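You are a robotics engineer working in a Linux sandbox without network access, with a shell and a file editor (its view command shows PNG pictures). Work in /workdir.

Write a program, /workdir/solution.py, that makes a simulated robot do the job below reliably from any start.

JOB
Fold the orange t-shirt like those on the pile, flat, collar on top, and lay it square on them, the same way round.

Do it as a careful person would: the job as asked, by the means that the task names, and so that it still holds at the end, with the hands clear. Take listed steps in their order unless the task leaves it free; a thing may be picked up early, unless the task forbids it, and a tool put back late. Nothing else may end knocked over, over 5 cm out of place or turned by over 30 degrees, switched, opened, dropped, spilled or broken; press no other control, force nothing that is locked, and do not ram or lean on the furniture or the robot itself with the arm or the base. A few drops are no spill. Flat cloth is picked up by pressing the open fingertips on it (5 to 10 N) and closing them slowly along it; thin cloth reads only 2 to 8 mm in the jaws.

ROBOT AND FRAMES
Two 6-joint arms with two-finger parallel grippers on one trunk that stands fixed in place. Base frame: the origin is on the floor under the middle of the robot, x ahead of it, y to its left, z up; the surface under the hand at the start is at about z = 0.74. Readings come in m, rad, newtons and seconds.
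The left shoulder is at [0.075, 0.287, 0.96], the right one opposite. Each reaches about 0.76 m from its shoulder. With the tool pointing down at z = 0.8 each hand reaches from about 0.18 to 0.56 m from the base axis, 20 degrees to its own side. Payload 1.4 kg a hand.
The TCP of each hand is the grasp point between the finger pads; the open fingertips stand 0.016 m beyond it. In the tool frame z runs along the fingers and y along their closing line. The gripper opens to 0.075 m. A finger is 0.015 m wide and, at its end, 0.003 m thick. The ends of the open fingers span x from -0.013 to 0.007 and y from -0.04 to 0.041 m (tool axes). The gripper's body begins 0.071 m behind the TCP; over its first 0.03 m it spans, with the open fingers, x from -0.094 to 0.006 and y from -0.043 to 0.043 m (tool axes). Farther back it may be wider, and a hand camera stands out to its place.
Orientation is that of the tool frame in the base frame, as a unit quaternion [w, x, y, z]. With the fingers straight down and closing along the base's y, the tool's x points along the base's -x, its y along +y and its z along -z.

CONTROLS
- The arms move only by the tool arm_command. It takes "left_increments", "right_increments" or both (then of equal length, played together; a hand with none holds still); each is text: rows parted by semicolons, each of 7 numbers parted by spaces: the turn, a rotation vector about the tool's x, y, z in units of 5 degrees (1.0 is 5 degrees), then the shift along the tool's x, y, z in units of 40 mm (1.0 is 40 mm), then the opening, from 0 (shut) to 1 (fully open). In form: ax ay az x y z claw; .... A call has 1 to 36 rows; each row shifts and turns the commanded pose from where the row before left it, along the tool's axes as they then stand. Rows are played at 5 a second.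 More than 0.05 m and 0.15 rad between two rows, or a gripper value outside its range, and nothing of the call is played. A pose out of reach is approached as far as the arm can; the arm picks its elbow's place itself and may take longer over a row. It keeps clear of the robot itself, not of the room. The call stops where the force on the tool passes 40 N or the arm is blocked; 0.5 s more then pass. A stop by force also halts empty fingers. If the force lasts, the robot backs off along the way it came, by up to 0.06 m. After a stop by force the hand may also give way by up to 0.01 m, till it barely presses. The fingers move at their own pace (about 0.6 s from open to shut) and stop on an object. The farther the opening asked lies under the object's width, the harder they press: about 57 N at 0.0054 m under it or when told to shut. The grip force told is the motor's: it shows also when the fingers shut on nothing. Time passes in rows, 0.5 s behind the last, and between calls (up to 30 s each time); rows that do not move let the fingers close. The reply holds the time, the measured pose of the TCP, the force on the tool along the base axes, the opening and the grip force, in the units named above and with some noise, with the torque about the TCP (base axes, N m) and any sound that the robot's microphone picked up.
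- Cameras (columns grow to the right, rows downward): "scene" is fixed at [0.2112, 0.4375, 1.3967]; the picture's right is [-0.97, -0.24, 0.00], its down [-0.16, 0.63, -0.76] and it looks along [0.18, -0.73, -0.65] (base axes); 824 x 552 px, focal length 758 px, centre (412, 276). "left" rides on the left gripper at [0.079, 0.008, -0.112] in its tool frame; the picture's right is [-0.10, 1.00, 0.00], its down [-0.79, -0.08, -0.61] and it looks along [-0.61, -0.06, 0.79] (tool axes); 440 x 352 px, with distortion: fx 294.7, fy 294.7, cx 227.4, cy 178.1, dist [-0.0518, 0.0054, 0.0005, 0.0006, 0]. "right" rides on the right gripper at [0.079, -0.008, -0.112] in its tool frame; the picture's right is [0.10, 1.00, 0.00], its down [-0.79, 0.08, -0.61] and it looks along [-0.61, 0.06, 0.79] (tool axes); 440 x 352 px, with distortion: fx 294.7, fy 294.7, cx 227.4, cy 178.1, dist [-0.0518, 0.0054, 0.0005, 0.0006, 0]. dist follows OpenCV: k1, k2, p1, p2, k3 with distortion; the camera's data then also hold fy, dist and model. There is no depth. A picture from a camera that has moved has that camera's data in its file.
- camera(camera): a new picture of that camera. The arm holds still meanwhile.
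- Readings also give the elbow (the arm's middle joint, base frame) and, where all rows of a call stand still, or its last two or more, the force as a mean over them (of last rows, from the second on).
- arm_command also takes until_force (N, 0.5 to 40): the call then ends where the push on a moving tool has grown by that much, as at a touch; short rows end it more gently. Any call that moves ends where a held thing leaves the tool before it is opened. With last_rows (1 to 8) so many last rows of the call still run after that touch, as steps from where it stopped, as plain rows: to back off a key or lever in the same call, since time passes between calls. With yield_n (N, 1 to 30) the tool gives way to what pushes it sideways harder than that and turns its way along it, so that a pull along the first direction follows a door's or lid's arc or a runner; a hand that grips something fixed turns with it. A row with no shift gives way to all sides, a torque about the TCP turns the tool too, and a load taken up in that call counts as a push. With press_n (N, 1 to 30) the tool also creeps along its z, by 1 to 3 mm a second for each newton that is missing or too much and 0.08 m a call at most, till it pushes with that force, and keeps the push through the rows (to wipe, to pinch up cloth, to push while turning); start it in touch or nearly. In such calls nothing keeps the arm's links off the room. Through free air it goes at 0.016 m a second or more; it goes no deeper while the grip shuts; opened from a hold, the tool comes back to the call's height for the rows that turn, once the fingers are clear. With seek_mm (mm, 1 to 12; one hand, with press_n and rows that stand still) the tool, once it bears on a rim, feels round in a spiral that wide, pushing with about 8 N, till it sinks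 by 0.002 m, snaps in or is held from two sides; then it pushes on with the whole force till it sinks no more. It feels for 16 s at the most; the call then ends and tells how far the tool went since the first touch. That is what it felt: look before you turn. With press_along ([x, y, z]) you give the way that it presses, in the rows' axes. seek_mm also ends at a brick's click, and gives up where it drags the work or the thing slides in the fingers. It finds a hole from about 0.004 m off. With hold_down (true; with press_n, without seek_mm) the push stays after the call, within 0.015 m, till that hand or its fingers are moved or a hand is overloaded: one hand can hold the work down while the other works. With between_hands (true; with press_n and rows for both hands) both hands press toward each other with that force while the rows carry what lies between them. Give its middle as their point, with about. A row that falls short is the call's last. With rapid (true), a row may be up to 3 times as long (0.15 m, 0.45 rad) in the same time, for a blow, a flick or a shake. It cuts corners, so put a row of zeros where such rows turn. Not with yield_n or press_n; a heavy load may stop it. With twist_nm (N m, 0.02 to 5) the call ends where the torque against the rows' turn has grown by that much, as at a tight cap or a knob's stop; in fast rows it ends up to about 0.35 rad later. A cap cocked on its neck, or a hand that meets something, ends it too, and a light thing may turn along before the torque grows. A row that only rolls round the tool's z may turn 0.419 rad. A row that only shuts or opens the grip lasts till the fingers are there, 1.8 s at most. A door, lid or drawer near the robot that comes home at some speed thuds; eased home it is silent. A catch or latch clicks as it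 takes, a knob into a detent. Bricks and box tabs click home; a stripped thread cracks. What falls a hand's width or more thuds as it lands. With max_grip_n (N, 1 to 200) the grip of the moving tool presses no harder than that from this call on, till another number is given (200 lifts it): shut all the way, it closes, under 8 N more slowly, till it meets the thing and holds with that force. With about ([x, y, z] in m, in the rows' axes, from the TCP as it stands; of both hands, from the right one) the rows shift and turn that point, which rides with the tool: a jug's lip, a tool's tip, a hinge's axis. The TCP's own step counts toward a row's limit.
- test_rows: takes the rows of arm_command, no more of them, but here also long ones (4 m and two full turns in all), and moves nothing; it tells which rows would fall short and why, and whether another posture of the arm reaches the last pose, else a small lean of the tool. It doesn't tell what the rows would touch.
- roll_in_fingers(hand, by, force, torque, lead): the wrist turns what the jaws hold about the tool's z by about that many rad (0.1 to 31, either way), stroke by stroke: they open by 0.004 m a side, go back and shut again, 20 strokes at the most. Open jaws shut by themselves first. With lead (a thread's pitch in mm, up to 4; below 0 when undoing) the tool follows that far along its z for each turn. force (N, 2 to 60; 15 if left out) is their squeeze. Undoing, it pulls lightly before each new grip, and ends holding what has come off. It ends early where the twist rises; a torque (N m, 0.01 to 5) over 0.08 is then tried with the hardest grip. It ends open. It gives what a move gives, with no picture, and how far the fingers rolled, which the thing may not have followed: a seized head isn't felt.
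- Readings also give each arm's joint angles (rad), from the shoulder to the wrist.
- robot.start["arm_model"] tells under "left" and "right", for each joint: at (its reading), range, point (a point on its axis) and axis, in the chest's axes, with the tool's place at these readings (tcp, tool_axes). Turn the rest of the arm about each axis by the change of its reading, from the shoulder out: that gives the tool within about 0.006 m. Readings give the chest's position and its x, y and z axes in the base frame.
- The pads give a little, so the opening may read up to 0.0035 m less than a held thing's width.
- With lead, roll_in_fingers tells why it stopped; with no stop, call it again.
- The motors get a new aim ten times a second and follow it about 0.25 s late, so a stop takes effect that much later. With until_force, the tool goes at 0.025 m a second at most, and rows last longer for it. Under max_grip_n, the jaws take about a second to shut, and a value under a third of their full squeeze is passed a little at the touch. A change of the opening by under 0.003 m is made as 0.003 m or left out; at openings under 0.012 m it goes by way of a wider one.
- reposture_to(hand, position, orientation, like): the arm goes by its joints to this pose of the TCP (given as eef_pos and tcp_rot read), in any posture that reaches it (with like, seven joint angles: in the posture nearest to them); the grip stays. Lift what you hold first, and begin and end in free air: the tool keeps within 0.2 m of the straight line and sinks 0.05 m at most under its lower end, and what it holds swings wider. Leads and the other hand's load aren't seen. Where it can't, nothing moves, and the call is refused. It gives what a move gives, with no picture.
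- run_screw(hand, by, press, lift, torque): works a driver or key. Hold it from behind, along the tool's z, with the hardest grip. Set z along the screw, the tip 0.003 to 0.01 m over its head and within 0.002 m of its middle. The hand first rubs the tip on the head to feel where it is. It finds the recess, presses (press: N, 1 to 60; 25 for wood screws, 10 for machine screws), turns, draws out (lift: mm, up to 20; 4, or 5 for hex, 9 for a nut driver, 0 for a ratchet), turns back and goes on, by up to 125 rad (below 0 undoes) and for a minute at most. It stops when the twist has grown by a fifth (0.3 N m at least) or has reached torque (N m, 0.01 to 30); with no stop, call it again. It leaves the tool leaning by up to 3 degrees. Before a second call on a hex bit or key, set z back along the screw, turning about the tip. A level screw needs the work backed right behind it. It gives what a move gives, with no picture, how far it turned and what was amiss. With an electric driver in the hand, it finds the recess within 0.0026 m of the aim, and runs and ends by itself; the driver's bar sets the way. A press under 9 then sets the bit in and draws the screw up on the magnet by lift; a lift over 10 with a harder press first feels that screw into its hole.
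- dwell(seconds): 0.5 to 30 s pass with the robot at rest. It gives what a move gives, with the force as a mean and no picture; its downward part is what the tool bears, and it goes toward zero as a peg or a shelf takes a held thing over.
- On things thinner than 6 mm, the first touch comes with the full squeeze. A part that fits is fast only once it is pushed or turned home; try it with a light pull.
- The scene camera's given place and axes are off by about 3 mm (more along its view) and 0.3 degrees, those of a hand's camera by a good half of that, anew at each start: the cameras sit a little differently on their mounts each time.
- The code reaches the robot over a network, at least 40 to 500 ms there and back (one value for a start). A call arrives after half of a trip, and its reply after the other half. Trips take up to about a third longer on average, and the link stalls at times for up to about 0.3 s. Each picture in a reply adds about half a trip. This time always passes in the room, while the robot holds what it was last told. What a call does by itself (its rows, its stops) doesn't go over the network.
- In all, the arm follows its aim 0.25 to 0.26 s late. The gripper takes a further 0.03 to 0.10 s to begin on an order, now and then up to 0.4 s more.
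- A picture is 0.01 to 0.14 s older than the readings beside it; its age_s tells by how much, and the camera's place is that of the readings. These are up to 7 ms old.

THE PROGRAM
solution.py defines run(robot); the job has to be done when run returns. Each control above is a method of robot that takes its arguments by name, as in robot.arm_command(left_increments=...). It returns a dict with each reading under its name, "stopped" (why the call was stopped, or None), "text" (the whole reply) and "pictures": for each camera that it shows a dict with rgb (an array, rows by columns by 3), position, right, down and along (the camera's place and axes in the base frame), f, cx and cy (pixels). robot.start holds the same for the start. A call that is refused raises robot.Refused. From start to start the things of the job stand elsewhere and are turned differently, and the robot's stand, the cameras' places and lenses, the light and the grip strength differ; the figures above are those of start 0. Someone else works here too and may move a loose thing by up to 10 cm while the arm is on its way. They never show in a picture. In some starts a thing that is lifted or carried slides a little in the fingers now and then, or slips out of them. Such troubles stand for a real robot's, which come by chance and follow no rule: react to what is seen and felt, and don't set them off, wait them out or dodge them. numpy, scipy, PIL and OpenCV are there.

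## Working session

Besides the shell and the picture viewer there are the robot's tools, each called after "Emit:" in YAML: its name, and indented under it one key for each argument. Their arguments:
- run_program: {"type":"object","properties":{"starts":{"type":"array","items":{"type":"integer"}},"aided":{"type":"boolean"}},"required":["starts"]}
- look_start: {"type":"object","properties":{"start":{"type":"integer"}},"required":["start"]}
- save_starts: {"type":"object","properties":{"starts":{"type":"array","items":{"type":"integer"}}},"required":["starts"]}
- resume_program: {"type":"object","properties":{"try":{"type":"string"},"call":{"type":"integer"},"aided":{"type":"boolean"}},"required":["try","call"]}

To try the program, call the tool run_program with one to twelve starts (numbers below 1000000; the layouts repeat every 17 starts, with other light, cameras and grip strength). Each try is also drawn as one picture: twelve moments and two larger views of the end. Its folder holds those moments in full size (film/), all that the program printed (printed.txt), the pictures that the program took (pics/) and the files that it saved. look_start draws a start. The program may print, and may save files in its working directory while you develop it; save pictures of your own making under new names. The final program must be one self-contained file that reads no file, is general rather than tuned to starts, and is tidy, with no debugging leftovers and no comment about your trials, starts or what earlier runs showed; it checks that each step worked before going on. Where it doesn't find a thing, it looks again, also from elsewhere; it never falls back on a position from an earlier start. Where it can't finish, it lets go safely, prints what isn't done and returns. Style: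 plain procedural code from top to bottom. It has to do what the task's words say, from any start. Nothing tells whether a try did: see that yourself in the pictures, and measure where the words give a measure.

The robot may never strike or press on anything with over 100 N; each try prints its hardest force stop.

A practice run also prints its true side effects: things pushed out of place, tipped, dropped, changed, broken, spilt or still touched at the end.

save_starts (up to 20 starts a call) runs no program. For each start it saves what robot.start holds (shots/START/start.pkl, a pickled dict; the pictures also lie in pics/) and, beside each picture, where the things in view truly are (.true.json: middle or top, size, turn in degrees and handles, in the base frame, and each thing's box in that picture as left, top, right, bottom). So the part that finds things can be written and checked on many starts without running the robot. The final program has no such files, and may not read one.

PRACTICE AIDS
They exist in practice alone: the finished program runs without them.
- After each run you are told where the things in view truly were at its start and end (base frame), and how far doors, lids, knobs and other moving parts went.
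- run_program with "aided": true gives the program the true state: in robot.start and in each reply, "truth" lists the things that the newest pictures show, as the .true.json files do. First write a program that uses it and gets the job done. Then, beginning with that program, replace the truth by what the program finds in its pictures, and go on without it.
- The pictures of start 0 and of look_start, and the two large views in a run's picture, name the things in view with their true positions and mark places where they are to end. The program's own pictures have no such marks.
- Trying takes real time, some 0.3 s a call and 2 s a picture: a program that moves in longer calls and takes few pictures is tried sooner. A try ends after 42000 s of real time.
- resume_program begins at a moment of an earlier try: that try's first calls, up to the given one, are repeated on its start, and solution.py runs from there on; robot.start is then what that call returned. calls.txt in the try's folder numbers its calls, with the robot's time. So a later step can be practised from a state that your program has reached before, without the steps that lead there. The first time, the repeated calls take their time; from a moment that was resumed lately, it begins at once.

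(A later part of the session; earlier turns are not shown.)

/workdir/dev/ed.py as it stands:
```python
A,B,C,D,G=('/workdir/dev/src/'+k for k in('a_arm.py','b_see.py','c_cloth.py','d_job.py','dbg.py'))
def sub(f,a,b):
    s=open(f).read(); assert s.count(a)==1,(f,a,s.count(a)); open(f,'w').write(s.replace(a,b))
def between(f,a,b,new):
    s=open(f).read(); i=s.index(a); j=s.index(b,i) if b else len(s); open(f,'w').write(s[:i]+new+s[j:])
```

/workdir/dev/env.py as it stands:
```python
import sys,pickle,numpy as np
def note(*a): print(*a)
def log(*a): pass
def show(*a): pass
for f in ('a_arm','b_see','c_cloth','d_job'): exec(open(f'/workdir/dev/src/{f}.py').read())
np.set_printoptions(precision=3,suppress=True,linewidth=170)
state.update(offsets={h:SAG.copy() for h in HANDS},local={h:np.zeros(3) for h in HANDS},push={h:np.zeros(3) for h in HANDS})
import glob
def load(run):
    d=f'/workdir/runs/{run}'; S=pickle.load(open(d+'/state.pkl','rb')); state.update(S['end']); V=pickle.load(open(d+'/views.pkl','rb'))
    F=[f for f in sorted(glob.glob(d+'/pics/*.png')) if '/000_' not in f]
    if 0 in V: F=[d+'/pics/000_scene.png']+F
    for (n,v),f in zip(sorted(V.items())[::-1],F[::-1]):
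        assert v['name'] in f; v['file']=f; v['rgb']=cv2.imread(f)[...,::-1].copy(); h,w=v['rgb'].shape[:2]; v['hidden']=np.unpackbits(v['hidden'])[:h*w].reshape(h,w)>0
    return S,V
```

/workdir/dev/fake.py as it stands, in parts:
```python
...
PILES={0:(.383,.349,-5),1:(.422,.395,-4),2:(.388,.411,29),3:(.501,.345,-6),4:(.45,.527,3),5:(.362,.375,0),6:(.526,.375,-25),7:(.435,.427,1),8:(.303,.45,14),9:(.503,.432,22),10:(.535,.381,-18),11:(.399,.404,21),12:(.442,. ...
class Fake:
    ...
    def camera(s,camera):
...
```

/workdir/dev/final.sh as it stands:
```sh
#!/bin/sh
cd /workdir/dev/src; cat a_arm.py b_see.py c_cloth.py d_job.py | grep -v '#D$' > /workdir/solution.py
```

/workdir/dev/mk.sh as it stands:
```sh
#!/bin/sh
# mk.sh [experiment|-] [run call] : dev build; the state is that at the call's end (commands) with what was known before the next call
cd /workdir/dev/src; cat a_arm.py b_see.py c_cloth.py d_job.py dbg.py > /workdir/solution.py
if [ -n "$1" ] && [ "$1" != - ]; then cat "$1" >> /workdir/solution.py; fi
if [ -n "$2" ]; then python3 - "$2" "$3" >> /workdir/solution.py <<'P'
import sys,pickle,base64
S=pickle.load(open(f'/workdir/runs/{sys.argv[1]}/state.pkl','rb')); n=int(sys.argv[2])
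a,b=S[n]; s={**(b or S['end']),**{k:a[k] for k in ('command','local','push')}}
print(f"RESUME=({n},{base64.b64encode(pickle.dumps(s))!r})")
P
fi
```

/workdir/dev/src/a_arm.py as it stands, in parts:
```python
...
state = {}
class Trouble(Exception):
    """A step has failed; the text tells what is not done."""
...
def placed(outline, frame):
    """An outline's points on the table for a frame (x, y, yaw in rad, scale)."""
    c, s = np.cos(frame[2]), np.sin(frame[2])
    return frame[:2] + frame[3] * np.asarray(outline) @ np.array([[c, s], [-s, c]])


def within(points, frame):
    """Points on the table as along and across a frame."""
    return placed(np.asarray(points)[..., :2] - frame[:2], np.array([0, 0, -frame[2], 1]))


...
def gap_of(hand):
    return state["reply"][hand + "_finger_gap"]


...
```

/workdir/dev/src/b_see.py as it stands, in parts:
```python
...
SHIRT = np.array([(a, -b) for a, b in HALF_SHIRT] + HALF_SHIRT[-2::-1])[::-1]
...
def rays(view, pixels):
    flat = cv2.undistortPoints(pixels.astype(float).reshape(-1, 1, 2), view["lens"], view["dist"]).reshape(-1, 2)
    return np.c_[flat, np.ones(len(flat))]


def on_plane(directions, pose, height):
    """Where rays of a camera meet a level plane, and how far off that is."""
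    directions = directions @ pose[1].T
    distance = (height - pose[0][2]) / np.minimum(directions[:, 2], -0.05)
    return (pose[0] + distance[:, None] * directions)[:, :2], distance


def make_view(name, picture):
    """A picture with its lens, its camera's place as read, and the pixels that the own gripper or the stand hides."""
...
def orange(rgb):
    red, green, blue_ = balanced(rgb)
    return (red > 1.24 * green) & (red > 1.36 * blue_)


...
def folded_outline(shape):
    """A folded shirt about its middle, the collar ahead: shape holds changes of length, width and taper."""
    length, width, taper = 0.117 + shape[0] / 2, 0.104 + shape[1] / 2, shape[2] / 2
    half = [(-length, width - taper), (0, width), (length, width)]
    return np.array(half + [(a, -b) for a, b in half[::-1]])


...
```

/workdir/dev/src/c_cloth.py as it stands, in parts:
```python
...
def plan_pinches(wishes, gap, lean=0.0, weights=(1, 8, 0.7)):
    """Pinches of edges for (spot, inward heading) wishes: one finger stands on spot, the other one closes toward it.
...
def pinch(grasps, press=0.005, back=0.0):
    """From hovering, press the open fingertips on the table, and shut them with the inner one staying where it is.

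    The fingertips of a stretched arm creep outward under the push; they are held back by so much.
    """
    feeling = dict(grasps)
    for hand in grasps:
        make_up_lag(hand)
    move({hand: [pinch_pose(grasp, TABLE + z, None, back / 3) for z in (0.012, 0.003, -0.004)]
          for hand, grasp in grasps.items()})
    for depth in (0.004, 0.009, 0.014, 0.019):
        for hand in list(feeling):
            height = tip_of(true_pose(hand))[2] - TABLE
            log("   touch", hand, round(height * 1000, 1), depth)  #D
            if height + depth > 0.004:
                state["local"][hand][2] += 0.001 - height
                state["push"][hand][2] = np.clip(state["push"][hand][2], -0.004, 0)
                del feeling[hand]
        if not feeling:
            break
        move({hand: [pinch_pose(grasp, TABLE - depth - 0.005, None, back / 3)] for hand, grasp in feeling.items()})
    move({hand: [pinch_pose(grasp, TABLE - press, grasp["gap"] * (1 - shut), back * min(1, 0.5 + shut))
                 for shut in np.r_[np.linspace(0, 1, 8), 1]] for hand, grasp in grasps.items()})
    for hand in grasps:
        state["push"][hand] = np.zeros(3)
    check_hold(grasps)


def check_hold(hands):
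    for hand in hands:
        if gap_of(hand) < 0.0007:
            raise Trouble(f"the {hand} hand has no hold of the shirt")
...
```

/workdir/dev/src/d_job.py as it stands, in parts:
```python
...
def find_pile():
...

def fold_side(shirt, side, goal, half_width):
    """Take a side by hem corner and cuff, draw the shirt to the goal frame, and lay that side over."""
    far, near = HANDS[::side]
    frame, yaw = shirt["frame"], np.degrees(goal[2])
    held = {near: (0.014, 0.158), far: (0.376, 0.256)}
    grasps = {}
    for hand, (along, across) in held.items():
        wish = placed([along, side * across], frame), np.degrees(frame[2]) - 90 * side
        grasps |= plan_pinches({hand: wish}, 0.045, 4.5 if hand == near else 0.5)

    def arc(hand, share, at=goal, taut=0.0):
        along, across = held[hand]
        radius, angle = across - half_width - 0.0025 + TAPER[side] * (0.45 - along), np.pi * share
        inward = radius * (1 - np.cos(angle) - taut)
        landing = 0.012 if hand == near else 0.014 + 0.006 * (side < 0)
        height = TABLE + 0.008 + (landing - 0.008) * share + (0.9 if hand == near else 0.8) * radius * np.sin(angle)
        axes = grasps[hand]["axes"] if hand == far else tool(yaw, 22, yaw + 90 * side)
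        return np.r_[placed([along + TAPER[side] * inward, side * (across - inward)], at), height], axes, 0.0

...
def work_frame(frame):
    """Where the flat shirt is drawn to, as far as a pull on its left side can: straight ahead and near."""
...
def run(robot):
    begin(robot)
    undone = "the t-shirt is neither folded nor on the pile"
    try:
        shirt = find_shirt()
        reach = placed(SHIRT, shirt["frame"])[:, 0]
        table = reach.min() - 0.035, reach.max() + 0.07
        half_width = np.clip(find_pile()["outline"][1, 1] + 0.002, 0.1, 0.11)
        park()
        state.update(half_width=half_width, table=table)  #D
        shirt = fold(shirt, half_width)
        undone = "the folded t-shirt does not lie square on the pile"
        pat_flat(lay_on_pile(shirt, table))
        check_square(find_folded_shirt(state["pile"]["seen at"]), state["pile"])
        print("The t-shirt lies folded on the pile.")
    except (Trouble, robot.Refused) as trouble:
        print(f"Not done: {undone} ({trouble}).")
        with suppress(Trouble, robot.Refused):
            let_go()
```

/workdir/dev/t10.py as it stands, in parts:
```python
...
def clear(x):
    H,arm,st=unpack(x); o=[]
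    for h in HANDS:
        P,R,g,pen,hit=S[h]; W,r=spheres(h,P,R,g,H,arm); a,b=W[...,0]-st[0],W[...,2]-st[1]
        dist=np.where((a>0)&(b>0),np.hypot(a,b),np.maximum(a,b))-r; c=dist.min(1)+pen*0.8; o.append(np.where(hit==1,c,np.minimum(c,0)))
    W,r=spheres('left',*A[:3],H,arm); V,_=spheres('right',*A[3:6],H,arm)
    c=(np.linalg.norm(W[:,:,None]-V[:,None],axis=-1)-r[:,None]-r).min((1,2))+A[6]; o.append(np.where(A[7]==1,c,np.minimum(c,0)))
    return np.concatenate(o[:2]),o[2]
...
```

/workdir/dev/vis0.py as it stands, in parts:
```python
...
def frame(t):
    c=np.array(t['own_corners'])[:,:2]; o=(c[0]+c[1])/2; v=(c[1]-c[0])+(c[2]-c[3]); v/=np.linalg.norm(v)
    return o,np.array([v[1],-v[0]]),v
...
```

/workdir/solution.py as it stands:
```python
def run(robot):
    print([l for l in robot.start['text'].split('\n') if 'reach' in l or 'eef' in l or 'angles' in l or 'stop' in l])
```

View /tmp/f.png

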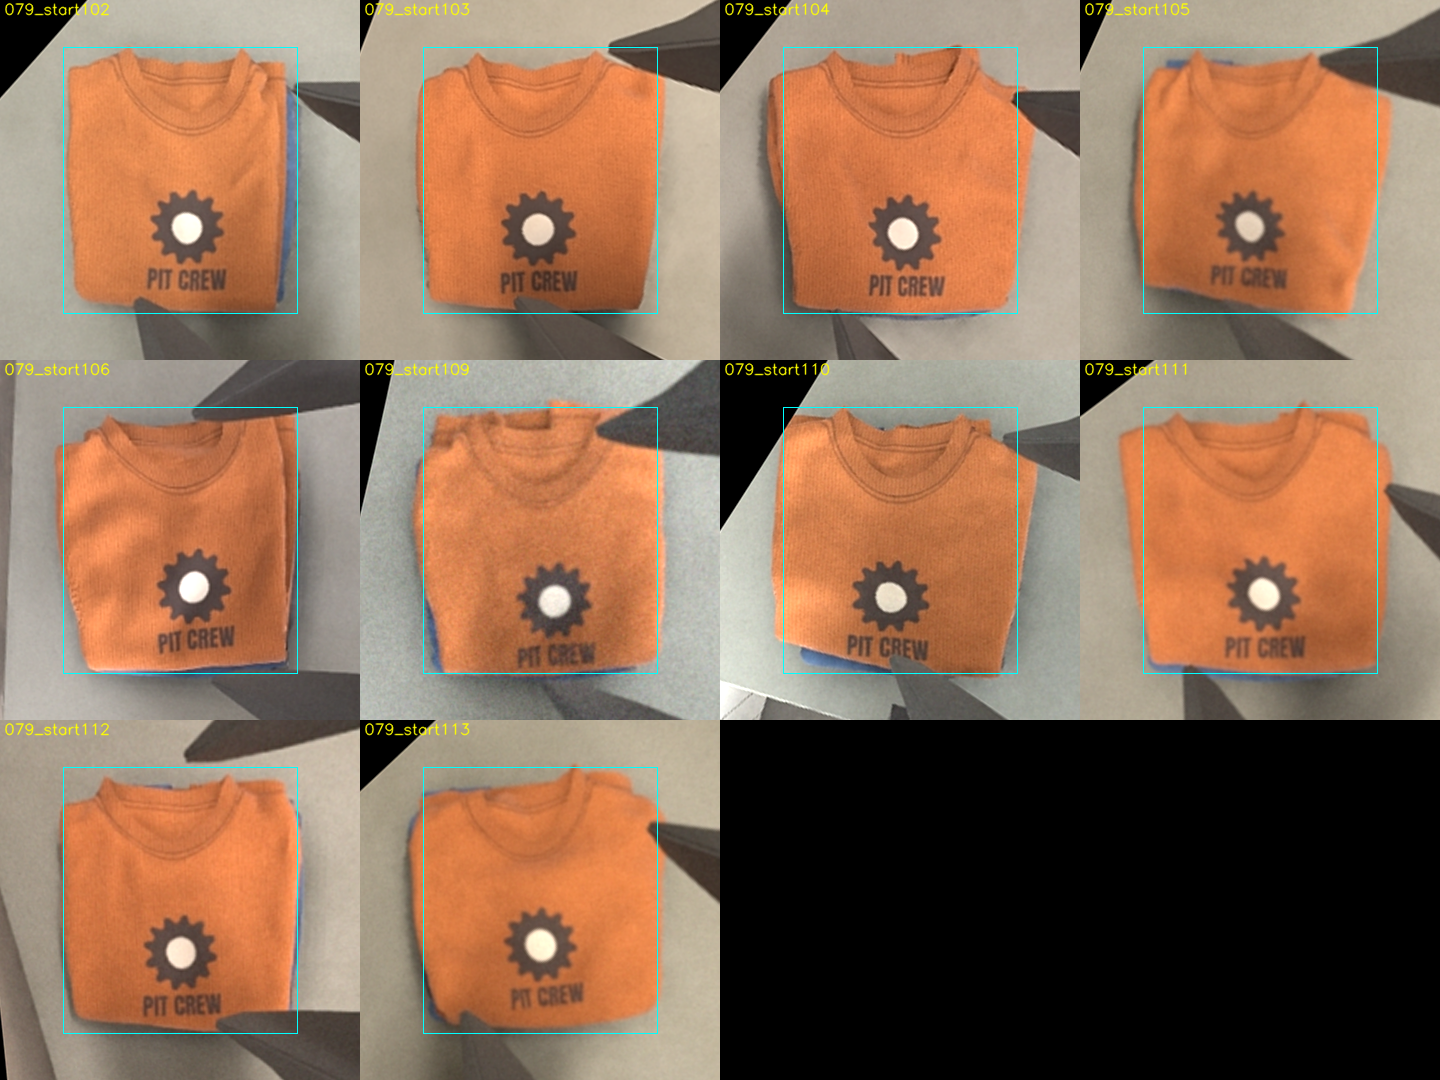

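```bash
cd /workdir/dev; cat > t49.py <<'E'
# widths of the shirt in the last picture (on the pile) and before the draw
from env import *
import glob,json,re
from fake import PILES
def extents(f,z,yaw0,at=None):
    p=json.load(open(f[:-3]+'json')); p['rgb']=cv2.imread(f)[...,::-1].copy(); v=make_view('x',p)
    m=cv2.morphologyEx(orange(v['rgb']).astype('u1'),cv2.MORPH_OPEN,np.ones((3,3),'u1')); c=max(cv2.findContours(m,cv2.RETR_EXTERNAL,cv2.CHAIN_APPROX_NONE)[0],key=cv2.contourArea)[:,0]
    W=on_plane(rays(v,c+0.5),v['pose'],z)[0]; Q=within(W,np.r_[W.mean(0),np.radians(yaw0),1])*1000
    a=min(np.arange(-12,12.1,0.5),key=lambda a:np.ptp(within(Q,np.r_[0,0,np.radians(a),1]),axis=0).prod()); Q2=within(Q,np.r_[0,0,np.radians(a),1])
    lo=Q[:,0].min(); st=[np.ptp(Q[np.abs(Q[:,0]-lo-s)<12,1]) for s in (35,110,185)]
    return np.r_[np.ptp(Q,axis=0),np.ptp(Q2,axis=0),a,st].round()
A=[]
for d in [k for a in sys.argv[1:] for k in sorted(glob.glob('/workdir/runs/'+a))]:
    run=d.split('/')[-1]; f=sorted(glob.glob(d+'/pics/*left.png'))[-1]
    if 'neither' in open(d+'/printed.txt').read(): continue
    e=extents(f,0.795,PILES[int(run.split('start')[1])%17][2]); A.append(e); s=''
    try: s=[l for l in open(d+'/log.txt') if 'fit strip' in l][-1]; s=(np.array(re.findall(r'\[(.*?)\]',s)[1].split(),float)*1000).round()
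    except Exception: pass
    print(run,e,s)
print('mean',np.mean(A,0).round(),'sd',np.std(A,0).round())
E
python3 t49.py '076*' '079*'
```

```text
076_start48 [239. 205. 241. 203.  -2. 195. 203. 201.] [ -8.  -4. -10.  -5. -14. -10.   2.   5.  -7.]
076_start54 [242. 239. 238. 234.  -5. 210. 226. 232.] [-6. -5. -8. -7. -4. -6. -2.  8. -6.]
076_start55 [236. 222. 234. 222.   2. 200. 209. 222.] [  0.  -3. -13.  -2.  -5.  -9.  -1.   8.  -6.]
076_start58 [247. 237. 247. 237.   0. 212. 227. 233.] [-6.  1. -9. -3. -4. -5. -0.  8. -7.]
076_start60 [248. 237. 248. 234.   6. 207. 226. 234.] [-2. -2. -2.  0. -1. -6.  2.  1. -3.]
076_start62 [247. 229. 236. 233.   5. 205. 224. 229.] [-4.  2. -2. -4. -4. -2.  1.  6. -6.]
076_start66 [251. 235. 242. 227.   8. 205. 221. 227.] [ -2.  -2. -12.  -5.  -5.  -3.  -0.   8.  -7.]
076_start71 [233. 233. 227. 232.  -4. 197. 225. 229.] [-3. -4. -5. -3. -5. -7.  0.  7. -7.]
076_start72 [242. 246. 239. 245.   1. 211. 237. 246.] [  1.  -3. -10.  -4.  -0.  -4.  -1.   7.  -6.]
076_start75 [242. 212. 242. 212.   2. 193. 205. 212.] [ -9.  -4. -15.  -5. -14.  -9.   1.   3.  -4.]
076_start77 [239. 237. 239. 237.   0. 214. 229. 237.] [-3. -1.  1. -2. -0. -9.  2.  2. -4.]
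076_start79 [238. 235. 235. 231.   6. 215. 228. 226.] [-4.  2. -4. -0. -5. -5.  0.  7. -7.]
079_start102 [241. 199. 239. 199.  -1. 186. 197. 196.] 
079_start103 [235. 226. 236. 224.  -2. 201. 219. 224.] 
079_start104 [243. 245. 242. 246.   3. 202. 232. 243.] 
079_start105 [242. 234. 235. 228.  -8. 201. 226. 229.] 
079_start106 [233. 221. 231. 221.   2. 193. 215. 220.] 
079_start109 [250. 230. 250. 230.   2. 204. 227. 225.] 
079_start110 [245. 241. 236. 234.  -6. 214. 231. 237.] 
079_start111 [245. 249. 246. 245.   5. 216. 234. 246.] 
079_start112 [230. 218. 230. 218.   0. 199. 212. 217.] 
079_start113 [239. 236. 237. 235.   4. 212. 227. 229.] 
mean [241. 230. 239. 228.   1. 204. 222. 227.] sd [ 6. 13.  6. 12.  4.  8. 10. 12.]
```

```bash
cd /workdir/dev; cat > t50.py <<'E'
from env import *
import glob,re
exec(open('t49.py').read().split('A=[]')[0])
A=[]
for d in [k for a in sys.argv[1:] for k in sorted(glob.glob('/workdir/runs/'+a))]:
    run=d.split('/')[-1]; S=pickle.load(open(d+'/state.pkl','rb')); T=open(d+'/log.txt').read().split('\n')
    g=lambda k,i=0:(np.array(re.findall(r'\[(.*?)\]',[l for l in T if k in l][i])[1].split(),float)*1000).round()
    try: h,s,f=g('fit half',-1),g('fit strip',-1),g('fit folded',-1)
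    except Exception: continue
    st=[l for l in T if l.startswith('## settle')][:4]; st=[re.findall(r'\[(.*?)\]',l)[0].split()[1] for l in st]
    lay=int(run.split('start')[1])%17; e=extents(sorted(glob.glob(d+'/pics/*left.png'))[-1],0.795,PILES[lay][2]) if run>'076' else [0]*8
    hw=S['end']['half_width']*1000; A.append([hw,*h[:3],*s[:6]])
    print(run,lay,round(hw),'half',h[:3],'strip',s[:3],s[3:6],'scale',round(S['end']['shirt']['frame'][3],3),st,e[3])
A=np.array(A); print(A.mean(0).round(1),A.std(0).round(1)); print(np.corrcoef(A.T)[0].round(2))
E
python3 t50.py '07[236]*'
```

```text
072_start22 5 104 half [-0. -1. -2.] strip [-3.  0. -5.] [-3. -4. -7.] scale 1.0 ['-3.', '-4.', '5.', '7.'] 0
072_start33 16 104 half [-2.  3.  2.] strip [-8.  3. -1.] [-8. -4. -4.] scale 1.0 ['-1.', '-5.', '-0.', '-0.'] 0
072_start34 0 105 half [3. 2. 5.] strip [-3.  0. -2.] [-3. -2. -5.] scale 1.0 ['-4.', '-9.', '1.', '6.'] 0
072_start35 1 104 half [ 1. -3. -6.] strip [-4. -3. -7.] [ -1.  -5. -11.] scale 1.0 ['-2.', '-3.', '0.', '4.'] 0
072_start36 2 104 half [ -2.  -4. -11.] strip [-3. -5. -8.] [ -1.  -5. -12.] scale 1.0 ['-4.', '-8.', '6.', '3.'] 0
072_start40 6 103 half [ 2.  4. -0.] strip [-8.  3. -5.] [-11.  -3.  -2.] scale 1.0 ['-4.', '-8.', '3.', '5.'] 0
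072_start42 8 106 half [-1. -3. -7.] strip [-3. -1. -6.] [-1. -7. -6.] scale 1.0 ['0.', '-7.', '11.', '7.'] 0
072_start44 10 103 half [-5. -0.  0.] strip [-5. -4. -5.] [-11.  -1.  -9.] scale 1.0 ['1.', '-3.', '4.', '22.'] 0
072_start46 12 104 half [-1.  2.  2.] strip [-5.  2. -2.] [-4. -4. -7.] scale 1.0 ['-3.', '-11.', '2.', '6.'] 0
072_start47 13 103 half [ -3.  -8. -20.] strip [ -4.  -6. -20.] [-13.  -8. -11.] scale 1.0 ['-1.', '-15.', '-1.', '9.'] 0
072_start48 14 103 half [-4. -7. -8.] strip [-8. -4. -7.] [ -4. -11.  -6.] scale 1.0 ['-1.', '-3.', '3.', '-8.'] 0
072_start49 15 104 half [  1.  -8. -14.] strip [ -1.  -3. -11.] [-2. -4. -4.] scale 1.0 ['-5.', '-12.', '5.', '6.'] 0
073_start54 3 103 half [ 1. -3. -7.] strip [-2. -2. -9.] [-2. -7. -7.] scale 1.0 ['1.', '-11.', '6.', '13.'] 0
073_start55 4 104 half [-1. -3. -9.] strip [  0.  -2. -11.] [-7.  1. -6.] scale 1.0 ['-1.', '-11.', '2.', '5.'] 0
073_start58 7 104 half [-3. -3. -6.] strip [-7.  1. -6.] [-3. -4. -5.] scale 1.0 ['-3.', '-3.', '7.', '9.'] 0
073_start60 9 104 half [-2. -1.  6.] strip [-3. -3. -2.] [-2. -2. -8.] scale 1.0 ['-2.', '-3.', '8.', '12.'] 0
073_start62 11 103 half [ 0. -3. -2.] strip [-7. -1. -2.] [-4. -4. -5.] scale 1.0 ['-3.', '-4.', '4.', '5.'] 0
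073_start71 3 102 half [ 3. -4. -6.] strip [-5. -3. -6.] [-4. -5. -7.] scale 1.0 ['-2.', '-11.', '3.', '13.'] 0
073_start72 4 105 half [-1. -5. -8.] strip [-1. -3. -7.] [-1.  0. -3.] scale 1.0 ['-1.', '-7.', '3.', '8.'] 0
073_start75 7 104 half [-1. -4. -4.] strip [-5.  0. -5.] [-5. -5. -3.] scale 1.0 ['-1.', '-8.', '8.', '7.'] 0
073_start77 9 105 half [-7. -2. -1.] strip [-7. -3. -3.] [-4. -5. -9.] scale 1.0 ['-1.', '-9.', '10.', '10.'] 0
073_start79 11 103 half [ 5.  2. -3.] strip [-3.  4. -4.] [ 0. -1. -6.] scale 1.0 ['-3.', '-2.', '6.', '7.'] 0
076_start48 14 104 half [-5. -7. -8.] strip [ -8.  -4. -10.] [ -5. -14. -10.] scale 1.0 ['-1.', '-3.', '3.', '-8.'] 203.0
076_start54 3 103 half [-0. -5. -9.] strip [-6. -5. -8.] [-7. -4. -6.] scale 1.0 ['1.', '-11.', '5.', '11.'] 234.0
076_start55 4 104 half [ -1.  -5. -12.] strip [  0.  -3. -13.] [-2. -5. -9.] scale 1.0 ['-2.', '-11.', '2.', '6.'] 222.0
076_start58 7 104 half [-1. -3. -8.] strip [-6.  1. -9.] [-3. -4. -5.] scale 1.0 ['-3.', '-3.', '9.', '8.'] 237.0
076_start60 9 105 half [-1. -5.  4.] strip [-2. -2. -2.] [ 0. -1. -6.] scale 1.0 ['-2.', '-4.', '9.', '15.'] 234.0
076_start62 11 103 half [1. 1. 1.] strip [-4.  2. -2.] [-4. -4. -2.] scale 1.0 ['-3.', '-6.', '5.', '4.'] 233.0
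076_start66 15 104 half [ -1.  -7. -19.] strip [ -2.  -2. -12.] [-5. -5. -3.] scale 1.0 ['-7.', '-8.', '5.', '10.'] 227.0
076_start71 3 102 half [ 2. -3. -6.] strip [-3. -4. -5.] [-3. -5. -7.] scale 1.0 ['-2.', '-11.', '2.', '11.'] 232.0
076_start72 4 104 half [  2.  -6. -12.] strip [  1.  -3. -10.] [-4. -0. -4.] scale 1.0 ['-2.', '-8.', '3.', '8.'] 245.0
076_start75 7 104 half [-5. -1. -3.] strip [ -9.  -4. -15.] [ -5. -14.  -9.] scale 1.0 ['-1.', '2.', '-7.', '7.'] 212.0
076_start77 9 106 half [ 0. -2. -7.] strip [-3. -1.  1.] [-2. -0. -9.] scale 1.0 ['-0.', '-9.', '11.', '17.'] 237.0
076_start79 11 103 half [ 5. -2. -5.] strip [-4.  2. -4.] [-0. -5. -5.] scale 1.0 ['-3.', '-1.', '6.', '7.'] 231.0
[103.8  -0.6  -2.8  -5.4  -4.1  -1.6  -6.6  -3.9  -4.4  -6.4] [0.8 2.7 3.1 6.  2.6 2.6 4.4 3.1 3.4 2.6]
[ 1.   -0.21 -0.04  0.05  0.27  0.1   0.16  0.38  0.25  0.07]
```

```bash
cd /workdir/dev; python3 - <<'E'
from ed import *
sub(C,'''    check_hold(grasps)


def check_hold(hands):
    for hand in hands:
        if gap_of(hand) < 0.0007:''','''    check_hold(grasps, 0.0011)


def check_hold(hands, least=0.0007):
    for hand in hands:
        if gap_of(hand) < least:''')
sub(D,'''def fold_side(shirt, side, goal, half_width):''','''# Places (along, across) by which a side can be taken, the best first.
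HEM_HOLDS = [(0.014, 0.158), (0.026, 0.158), (0.038, 0.158), (0.05, 0.158)]
SLEEVE_HOLDS = [(0.376, 0.251), (0.345, 0.233), (0.4, 0.222), (0.315, 0.214), (0.42, 0.188)]


def choose_hold(hand, holds, frame, side, lean):
    """The first of these places that the hand can reach, and the pinch for it."""
    for along, across in holds:
        wish = placed([along, side * across], frame), np.degrees(frame[2]) - 90 * side
        with suppress(Trouble):
            return (along, across), plan_pinches({hand: wish}, 0.045, lean)[hand]
    raise Trouble(f"the shirt is out of the {hand} hand's reach")


def fold_side(shirt, side, goal, half_width):''')
between(D,"    held = {near: (0.014, 0.158)","\n    def arc(",'''    held, grasps = {}, {}
    held[near], grasps[near] = choose_hold(near, HEM_HOLDS, frame, side, 3.5)
    held[far], grasps[far] = choose_hold(far, SLEEVE_HOLDS, frame, side, 0.5)
''')
sub(D,'np.clip(find_pile()["outline"][1, 1] + 0.002, 0.1, 0.11)','np.clip(find_pile()["outline"][1, 1], 0.098, 0.108)')
E
cat > t51.py <<'E'
from env import *
import env
class Stop(Exception): pass
def stop(*a): raise Stop
env.move=lambda *a:0; env.travel=lambda *a:0; env.settle=lambda *a:0; env.pinch=lambda *a:0; env.check_hold=lambda *a:0; env.make_up_lag=lambda *a:0; env.log=lambda *a:0
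_c=choose_hold; got=[]
def ch(*a): r=_c(*a); got.append(r[0]); return r
env.choose_hold=ch; state['repeats']=0
from fake import PILES
for lay,fr in ((5,(0.166,-0.118,2)),(5,(0.155,-0.118,2)),(5,(0.14,-0.118,2)),(6,(0.227,-0.015,1)),(10,(0.24,0,1)),(13,(0.24,0,1)),(3,(0.24,0,1)),(14,(0.22,0,0)),(16,(0.2,0,0)),(0,(0.2,0,0)),(6,(0.3,-0.1,0)),(6,(0.34,-0.1,0)),(6,(0.22,-0.2,0)),(4,(0.22,0.09,0))):
    p=PILES[lay]; state['pile']={'frame':np.array([p[0],p[1],np.radians(p[2]),1]),'outline':folded_outline(np.array([-.008,-.003,.01]))}
    f=np.array([fr[0],fr[1],np.radians(fr[2]),1]); got.clear()
    try: env.fold_side({'frame':f,'outline':SHIRT,'form':'flat'},1,work_frame(f),0.102); r='ok'
    except Trouble as e: r=e
    print(lay,fr,got,r)
E
python3 t51.py
```

```text
Traceback (most recent call last):
  File "/workdir/dev/t51.py", line 13, in <module>
    try: env.fold_side({'frame':f,'outline':SHIRT,'form':'flat'},1,work_frame(f),0.102); r='ok'
         ~~~~~~~~~~~~~^^^^^^^^^^^^^^^^^^^^^^^^^^^^^^^^^^^^^^^^^^^^^^^^^^^^^^^^^^^^^^^^^
  File "<string>", line 151, in fold_side
TypeError: <lambda>() got an unexpected keyword argument 'back'
```

```bash
cd /workdir/dev; sed -i 's/env.pinch=lambda \*a:0/env.pinch=lambda *a,**k:0/' t51.py; python3 t51.py
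```

```text
5 (0.166, -0.118, 2) [(0.014, 0.158), (0.376, 0.251)] ok
5 (0.155, -0.118, 2) [(0.026, 0.158), (0.376, 0.251)] ok
5 (0.14, -0.118, 2) [(0.038, 0.158), (0.376, 0.251)] ok
6 (0.227, -0.015, 1) [(0.014, 0.158), (0.4, 0.222)] ok
10 (0.24, 0, 1) [(0.014, 0.158), (0.4, 0.222)] ok
13 (0.24, 0, 1) [(0.014, 0.158), (0.376, 0.251)] ok
3 (0.24, 0, 1) [(0.014, 0.158), (0.4, 0.222)] ok
14 (0.22, 0, 0) [(0.014, 0.158), (0.376, 0.251)] ok
16 (0.2, 0, 0) [(0.014, 0.158), (0.376, 0.251)] ok
0 (0.2, 0, 0) [(0.014, 0.158), (0.376, 0.251)] ok
6 (0.3, -0.1, 0) [(0.014, 0.158), (0.376, 0.251)] ok
6 (0.34, -0.1, 0) [(0.014, 0.158), (0.376, 0.251)] out of reach: right hand at [ 0.35 -0.02  0.76], left hand at [ 0.72 -0.08  0.76]
6 (0.22, -0.2, 0) [(0.014, 0.158), (0.376, 0.251)] ok
4 (0.22, 0.09, 0) [(0.014, 0.158), (0.376, 0.251)] ok
```

```bash
cd /workdir/dev; sed -n 32,36p /workdir/runs/079_start108/calls.txt | tr '\n' ';'; sed -n 44,48p /workdir/runs/079_start107/calls.txt | tr '\n' ';'; cat > src/x76.py <<'E'
_run2=_run
def _run(robot):
    robot.start=dict(robot.start); robot.start['pictures']={'scene':robot.r.camera(camera='scene')['pictures']['scene']}; _run2(robot)
E
./mk.sh x76.py
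```

```text
32 65.7 s arm_command;33 70.0 s arm_command;34 73.3 s arm_command;35 73.6 s camera;36 77.0 s arm_command;44 87.1 s arm_command;45 90.4 s arm_command;46 93.6 s arm_command;47 93.8 s camera;48 97.1 s arm_command;
```

Emit:
resume_program:
  try: "079_start108"
  call: 33
  aided: true

```text
start 108: the program ran to its end; ended at 327 s after 112 calls; force stops 0; side effects: none; picture: runs/086_start108/film.png
truly, at the start (base frame, m): orange t-shirt middle [0.501, -0.103, 0.742], its own corners (two of the hem, then the upper outer ends) [[0.242, -0.287, 0.742], [0.24, 0.078, 0.743], [0.626, 0.172, 0.743], [0.629, -0.377, 0.743]], the middle of its top edge [0.725, -0.102, 0.742], 100% lying open
truly, at the end (base frame, m): orange t-shirt middle [0.528, 0.381, 0.794], its own corners (two of the hem, then the upper outer ends) [[0.631, 0.35, 0.792], [0.631, 0.301, 0.797], [0.567, 0.364, 0.787], [0.497, 0.367, 0.794]], the middle of its top edge [0.627, 0.328, 0.793], 25% lying open; folded blue t-shirt middle [0.526, 0.376, 0.771], turned -115.0 degrees
[21] !! ["right hand out of reach, approached as far as the arm can: row 6 (row 6: the arm would meet the robot's body; short by 0.003 m and 0.0 rad)"]
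start blue [0, 0] 0 sep 16 ; [95] off slide 0.004
high blue [0, 0] 0 sep 51 ; top 0.827; top 0.82; top 0.818; [111] off pile [ 0.001  0.004 -2.377] [0.222 0.195]
end blue [0, 0] 0 [[-108, -88, 49], [119, -99, 36], [108, 88, 54], [-106, 85, 55]] sep 49 top 0.816
The t-shirt lies folded on the pile.
```

Emit:
resume_program:
  try: "079_start107"
  call: 45
  aided: true

```text
start 107: the program ran to its end; ended at 372 s after 128 calls; force stops 0; side effects: none; picture: runs/087_start107/film.png
truly, at the start (base frame, m): orange t-shirt middle [0.437, -0.114, 0.742], its own corners (two of the hem, then the upper outer ends) [[0.185, -0.307, 0.742], [0.17, 0.058, 0.742], [0.552, 0.166, 0.743], [0.575, -0.383, 0.743]], the middle of its top edge [0.661, -0.105, 0.742], 100% lying open; folded blue t-shirt middle [0.362, 0.375, 0.771], turned -90.0 degrees; folded grey t-shirt middle [0.362, 0.376, 0.75], turned -92.0 degrees
truly, at the end (base frame, m): orange t-shirt middle [0.354, 0.395, 0.793], its own corners (two of the hem, then the upper outer ends) [[0.453, 0.407, 0.791], [0.451, 0.364, 0.791], [0.379, 0.375, 0.786], [0.321, 0.409, 0.793]], the middle of its top edge [0.47, 0.407, 0.786], 29% lying open; folded blue t-shirt middle [0.348, 0.409, 0.771], turned -88.0 degrees; folded grey t-shirt middle [0.362, 0.376, 0.75], turned -92.0 degrees
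[30] !! ["right hand out of reach, approached as far as the arm can: row 14 (row 14: the arm would meet the robot's body; short by 0.006 m and 0.0 rad)"]
start blue [0, 0] 0 sep 37 ; [110] off slide 0.033
high blue [-14, 34] 2 sep 41 ; top 0.827; top 0.819; top 0.819; [126] off pile [-0.003  0.025 -5.418] [0.223 0.229]
end blue [-14, 34] 2 [[-124, -67, 58], [82, -101, 40], [105, 121, 48], [-99, 129, 56]] sep 43 top 0.819
Not done: the folded t-shirt does not lie square on the pile (it is off by up to 3.8 cm and 5 degrees).
```

```bash
cd /workdir/dev; cp -r src old/src_088; ./final.sh; python3 fake.py | tr '\n' ';'; cp /workdir/solution.py old/final_088.py
```

```text
0 folded t=229 {};1 folded t=224 {};2 folded t=224 {};3 folded t=226 {'r1': (0.005, 0)};4 folded t=243 {'r1': (0.005, 0), 'wall': (0.006, 0)};5 folded t=231 {};6 folded t=224 {};7 folded t=220 {};8 folded t=222 {};9 folded t=235 {};10 folded t=244 {};11 folded t=225 {'r1': (0.004, 0)};12 folded t=223 {};13 folded t=226 {'r1': (0.005, 0)};14 folded t=224 {};15 folded t=230 {'r1': (0.004, 0)};16 folded t=225 {};
```

Emit:
run_program:
  starts: [114,115,116,117,118,119,120,121,122,123,124,125]
  aided: false

```text
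start 114: the program ran to its end; ended at 261 s after 116 calls; force stops 0; side effects: none; picture: runs/088_start114/film.png
truly, at the start (base frame, m): orange t-shirt middle [0.462, -0.022, 0.742], its own corners (two of the hem, then the upper outer ends) [[0.199, -0.201, 0.742], [0.205, 0.164, 0.743], [0.593, 0.25, 0.743], [0.584, -0.299, 0.743]], the middle of its top edge [0.686, -0.026, 0.742], 100% lying open
truly, at the end (base frame, m): orange t-shirt middle [0.43, 0.473, 0.793], its own corners (two of the hem, then the upper outer ends) [[0.539, 0.491, 0.796], [0.546, 0.457, 0.79], [0.479, 0.517, 0.799], [0.422, 0.443, 0.79]], the middle of its top edge [0.54, 0.478, 0.798], 25% lying open; folded blue t-shirt middle [0.442, 0.472, 0.771], turned -91.0 degrees
The t-shirt lies folded on the pile.

start 115: the program ran to its end; ended at 312 s after 143 calls; force stops 0; side effects: none; picture: runs/088_start115/film.png
truly, at the start (base frame, m): orange t-shirt middle [0.542, -0.135, 0.742], its own corners (two of the hem, then the upper outer ends) [[0.253, -0.266, 0.742], [0.321, 0.093, 0.743], [0.717, 0.111, 0.742], [0.615, -0.428, 0.743]], the middle of its top edge [0.762, -0.177, 0.742], 100% lying open; folded blue t-shirt middle [0.427, 0.36, 0.771], turned -117.0 degrees; folded grey t-shirt middle [0.428, 0.365, 0.75], turned -118.0 degrees
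truly, at the end (base frame, m): orange t-shirt middle [0.416, 0.38, 0.795], its own corners (two of the hem, then the upper outer ends) [[0.505, 0.362, 0.786], [0.481, 0.282, 0.797], [0.479, 0.429, 0.8], [0.397, 0.395, 0.786]], the middle of its top edge [0.516, 0.326, 0.783], 26% lying open; folded blue t-shirt middle [0.427, 0.36, 0.771], turned -117.0 degrees; folded grey t-shirt middle [0.428, 0.365, 0.75], turned -118.0 degrees
The t-shirt lies folded on the pile.

start 116: the program ran to its end; ended at 232 s after 109 calls; force stops 0; side effects: none; picture: runs/088_start116/film.png
truly, at the start (base frame, m): orange t-shirt middle [0.443, -0.125, 0.742], its own corners (two of the hem, then the upper outer ends) [[0.194, -0.322, 0.742], [0.173, 0.043, 0.743], [0.554, 0.157, 0.743], [0.585, -0.391, 0.743]], the middle of its top edge [0.667, -0.112, 0.742], 100% lying open; folded blue t-shirt middle [0.461, 0.351, 0.771], turned -99.0 degrees; folded grey t-shirt middle [0.462, 0.345, 0.75], turned -100.0 degrees
truly, at the end (base frame, m): orange t-shirt middle [0.455, 0.361, 0.794], its own corners (two of the hem, then the upper outer ends) [[0.572, 0.382, 0.783], [0.561, 0.364, 0.792], [0.498, 0.397, 0.797], [0.445, 0.329, 0.79]], the middle of its top edge [0.552, 0.336, 0.793], 25% lying open; folded blue t-shirt middle [0.461, 0.351, 0.771], turned -99.0 degrees; folded grey t-shirt middle [0.462, 0.345, 0.75], turned -100.0 degrees
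The t-shirt lies folded on the pile.

start 117: the program ran to its end; ended at 253 s after 106 calls; force stops 0; side effects: none; picture: runs/088_start117/film.png
truly, at the start (base frame, m): orange t-shirt middle [0.493, -0.005, 0.742], its own corners (two of the hem, then the upper outer ends) [[0.231, -0.184, 0.742], [0.236, 0.181, 0.743], [0.624, 0.267, 0.743], [0.616, -0.282, 0.743]], the middle of its top edge [0.717, -0.009, 0.742], 100% lying open; folded blue t-shirt middle [0.515, 0.451, 0.771], turned -72.0 degrees; folded grey t-shirt middle [0.517, 0.458, 0.75], turned -74.0 degrees
truly, at the end (base frame, m): orange t-shirt middle [0.507, 0.459, 0.794], its own corners (two of the hem, then the upper outer ends) [[0.602, 0.523, 0.791], [0.622, 0.508, 0.795], [0.521, 0.51, 0.795], [0.518, 0.437, 0.79]], the middle of its top edge [0.6, 0.502, 0.792], 26% lying open; folded blue t-shirt middle [0.501, 0.474, 0.771], turned -66.0 degrees; folded grey t-shirt middle [0.517, 0.458, 0.75], turned -74.0 degrees
The t-shirt lies folded on the pile.

start 118: the program ran to its end; ended at 249 s after 111 calls; force stops 0; side effects: none; picture: runs/088_start118/film.png
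truly, at the start (base frame, m): orange t-shirt middle [0.457, -0.112, 0.742], its own corners (two of the hem, then the upper outer ends) [[0.193, -0.289, 0.742], [0.201, 0.075, 0.742], [0.589, 0.159, 0.743], [0.578, -0.389, 0.742]], the middle of its top edge [0.681, -0.117, 0.742], 100% lying open; folded blue t-shirt middle [0.356, 0.334, 0.771], turned -98.0 degrees; folded grey t-shirt middle [0.357, 0.328, 0.75], turned -100.0 degrees
truly, at the end (base frame, m): orange t-shirt middle [0.36, 0.35, 0.792], its own corners (two of the hem, then the upper outer ends) [[0.487, 0.374, 0.786], [0.476, 0.3, 0.793], [0.411, 0.352, 0.787], [0.349, 0.332, 0.792]], the middle of its top edge [0.463, 0.345, 0.789], 28% lying open; folded blue t-shirt middle [0.353, 0.36, 0.771], turned -95.0 degrees; folded grey t-shirt middle [0.357, 0.332, 0.75], turned -99.0 degrees
Not done: the folded t-shirt does not lie square on the pile (it is off by up to 2.6 cm and 1 degrees).

start 119: the program ran to its end; ended at 290 s after 125 calls; force stops 0; side effects: none; picture: runs/088_start119/film.png
truly, at the start (base frame, m): orange t-shirt middle [0.457, -0.049, 0.742], its own corners (two of the hem, then the upper outer ends) [[0.19, -0.221, 0.742], [0.205, 0.144, 0.742], [0.594, 0.221, 0.743], [0.573, -0.328, 0.743]], the middle of its top edge [0.681, -0.057, 0.742], 100% lying open; folded blue t-shirt middle [0.383, 0.349, 0.771], turned -95.0 degrees; folded grey t-shirt middle [0.383, 0.346, 0.75], turned -96.0 degrees
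truly, at the end (base frame, m): orange t-shirt middle [0.384, 0.355, 0.794], its own corners (two of the hem, then the upper outer ends) [[0.489, 0.377, 0.797], [0.489, 0.352, 0.793], [0.453, 0.363, 0.789], [0.421, 0.33, 0.791]], the middle of its top edge [0.496, 0.361, 0.796], 27% lying open; folded blue t-shirt middle [0.382, 0.36, 0.771], turned -93.0 degrees; folded grey t-shirt middle [0.383, 0.346, 0.75], turned -96.0 degrees
Trying again: the right hand has no hold of the shirt.
The t-shirt lies folded on the pile.

start 120: the program ran to its end; ended at 266 s after 107 calls; force stops 0; side effects: none; picture: runs/088_start120/film.png
truly, at the start (base frame, m): orange t-shirt middle [0.442, -0.038, 0.742], its own corners (two of the hem, then the upper outer ends) [[0.187, -0.227, 0.742], [0.178, 0.138, 0.742], [0.562, 0.24, 0.743], [0.576, -0.309, 0.743]], the middle of its top edge [0.666, -0.032, 0.742], 100% lying open; folded blue t-shirt middle [0.422, 0.395, 0.771], turned -94.0 degrees; folded grey t-shirt middle [0.422, 0.392, 0.75], turned -96.0 degrees
truly, at the end (base frame, m): orange t-shirt middle [0.422, 0.42, 0.793], its own corners (two of the hem, then the upper outer ends) [[0.532, 0.437, 0.797], [0.534, 0.392, 0.79], [0.468, 0.474, 0.8], [0.422, 0.406, 0.792]], the middle of its top edge [0.529, 0.426, 0.796], 26% lying open; folded blue t-shirt middle [0.422, 0.395, 0.771], turned -94.0 degrees; folded grey t-shirt middle [0.422, 0.392, 0.75], turned -96.0 degrees
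Not done: the folded t-shirt does not lie square on the pile (it is off by up to 2.7 cm and 0 degrees).

start 121: the program ran to its end; ended at 234 s after 109 calls; force stops 0; side effects: none; picture: runs/088_start121/film.png
truly, at the start (base frame, m): orange t-shirt middle [0.436, -0.041, 0.742], its own corners (two of the hem, then the upper outer ends) [[0.176, -0.223, 0.742], [0.177, 0.142, 0.743], [0.563, 0.233, 0.743], [0.562, -0.316, 0.743]], the middle of its top edge [0.66, -0.042, 0.742], 100% lying open; folded blue t-shirt middle [0.388, 0.411, 0.771], turned -61.0 degrees; folded grey t-shirt middle [0.388, 0.412, 0.75], turned -63.0 degrees
truly, at the end (base frame, m): orange t-shirt middle [0.38, 0.419, 0.793], its own corners (two of the hem, then the upper outer ends) [[0.458, 0.509, 0.794], [0.479, 0.46, 0.791], [0.392, 0.487, 0.796], [0.421, 0.399, 0.79]], the middle of its top edge [0.476, 0.483, 0.787], 27% lying open; folded blue t-shirt middle [0.388, 0.411, 0.771], turned -61.0 degrees; folded grey t-shirt middle [0.388, 0.412, 0.75], turned -63.0 degrees
The t-shirt lies folded on the pile.

start 122: the program ran to its end; ended at 282 s after 119 calls; force stops 0; side effects: none; picture: runs/088_start122/film.png
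truly, at the start (base frame, m): orange t-shirt middle [0.514, -0.114, 0.742], its own corners (two of the hem, then the upper outer ends) [[0.252, -0.293, 0.742], [0.257, 0.071, 0.742], [0.644, 0.158, 0.743], [0.637, -0.39, 0.743]], the middle of its top edge [0.738, -0.117, 0.742], 100% lying open; folded blue t-shirt middle [0.501, 0.345, 0.771], turned -96.0 degrees; folded grey t-shirt middle [0.502, 0.341, 0.75], turned -97.0 degrees
truly, at the end (base frame, m): orange t-shirt middle [0.496, 0.351, 0.794], its own corners (two of the hem, then the upper outer ends) [[0.61, 0.365, 0.786], [0.601, 0.332, 0.79], [0.541, 0.379, 0.79], [0.476, 0.336, 0.796]], the middle of its top edge [0.606, 0.349, 0.791], 25% lying open; folded blue t-shirt middle [0.5, 0.356, 0.771], turned -93.0 degrees; folded grey t-shirt middle [0.502, 0.342, 0.75], turned -97.0 degrees
The t-shirt lies folded on the pile.

start 123: the program ran to its end; ended at 257 s after 118 calls; force stops 0; side effects: none; picture: runs/088_start123/film.png
truly, at the start (base frame, m): orange t-shirt middle [0.507, 0.004, 0.742], its own corners (two of the hem, then the upper outer ends) [[0.251, -0.184, 0.742], [0.243, 0.18, 0.743], [0.628, 0.281, 0.743], [0.64, -0.268, 0.743]], the middle of its top edge [0.731, 0.009, 0.742], 100% lying open; folded blue t-shirt middle [0.45, 0.527, 0.771], turned -87.0 degrees; folded grey t-shirt middle [0.453, 0.53, 0.75], turned -88.0 degrees
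truly, at the end (base frame, m): orange t-shirt middle [0.45, 0.542, 0.793], its own corners (two of the hem, then the upper outer ends) [[0.554, 0.578, 0.798], [0.57, 0.543, 0.792], [0.473, 0.575, 0.793], [0.454, 0.519, 0.79]], the middle of its top edge [0.563, 0.554, 0.793], 26% lying open; folded blue t-shirt middle [0.444, 0.543, 0.771], turned -85.0 degrees; folded grey t-shirt middle [0.453, 0.53, 0.75], turned -88.0 degrees
The t-shirt lies folded on the pile.

start 124: the program ran to its end; ended at 294 s after 137 calls; force stops 0; side effects: none; picture: runs/088_start124/film.png
truly, at the start (base frame, m): orange t-shirt middle [0.437, -0.114, 0.742], its own corners (two of the hem, then the upper outer ends) [[0.185, -0.307, 0.742], [0.17, 0.058, 0.742], [0.552, 0.166, 0.743], [0.575, -0.383, 0.743]], the middle of its top edge [0.661, -0.105, 0.742], 100% lying open; folded blue t-shirt middle [0.362, 0.375, 0.771], turned -90.0 degrees; folded grey t-shirt middle [0.362, 0.376, 0.75], turned -92.0 degrees
truly, at the end (base frame, m): orange t-shirt middle [0.358, 0.375, 0.793], its own corners (two of the hem, then the upper outer ends) [[0.467, 0.394, 0.789], [0.463, 0.368, 0.795], [0.411, 0.405, 0.794], [0.339, 0.365, 0.794]], the middle of its top edge [0.469, 0.366, 0.796], 26% lying open
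Trying again: out of reach: left hand at [ 0.18 -0.15  0.76], right hand at [ 0.53 -0.28  0.77].
The t-shirt lies folded on the pile.

start 125: the program ran to its end; ended at 239 s after 107 calls; force stops 0; side effects: none; picture: runs/088_start125/film.png
truly, at the start (base frame, m): orange t-shirt middle [0.501, -0.103, 0.742], its own corners (two of the hem, then the upper outer ends) [[0.242, -0.287, 0.742], [0.24, 0.078, 0.743], [0.626, 0.172, 0.743], [0.629, -0.377, 0.743]], the middle of its top edge [0.725, -0.102, 0.742], 100% lying open; folded blue t-shirt middle [0.526, 0.375, 0.771], turned -115.0 degrees; folded grey t-shirt middle [0.527, 0.379, 0.75], turned -116.0 degrees
truly, at the end (base frame, m): orange t-shirt middle [0.526, 0.386, 0.794], its own corners (two of the hem, then the upper outer ends) [[0.636, 0.37, 0.785], [0.617, 0.334, 0.79], [0.571, 0.401, 0.8], [0.508, 0.373, 0.801]], the middle of its top edge [0.631, 0.35, 0.783], 25% lying open; folded blue t-shirt middle [0.526, 0.375, 0.771], turned -115.0 degrees; folded grey t-shirt middle [0.527, 0.379, 0.75], turned -116.0 degrees
The t-shirt lies folded on the pile.
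```

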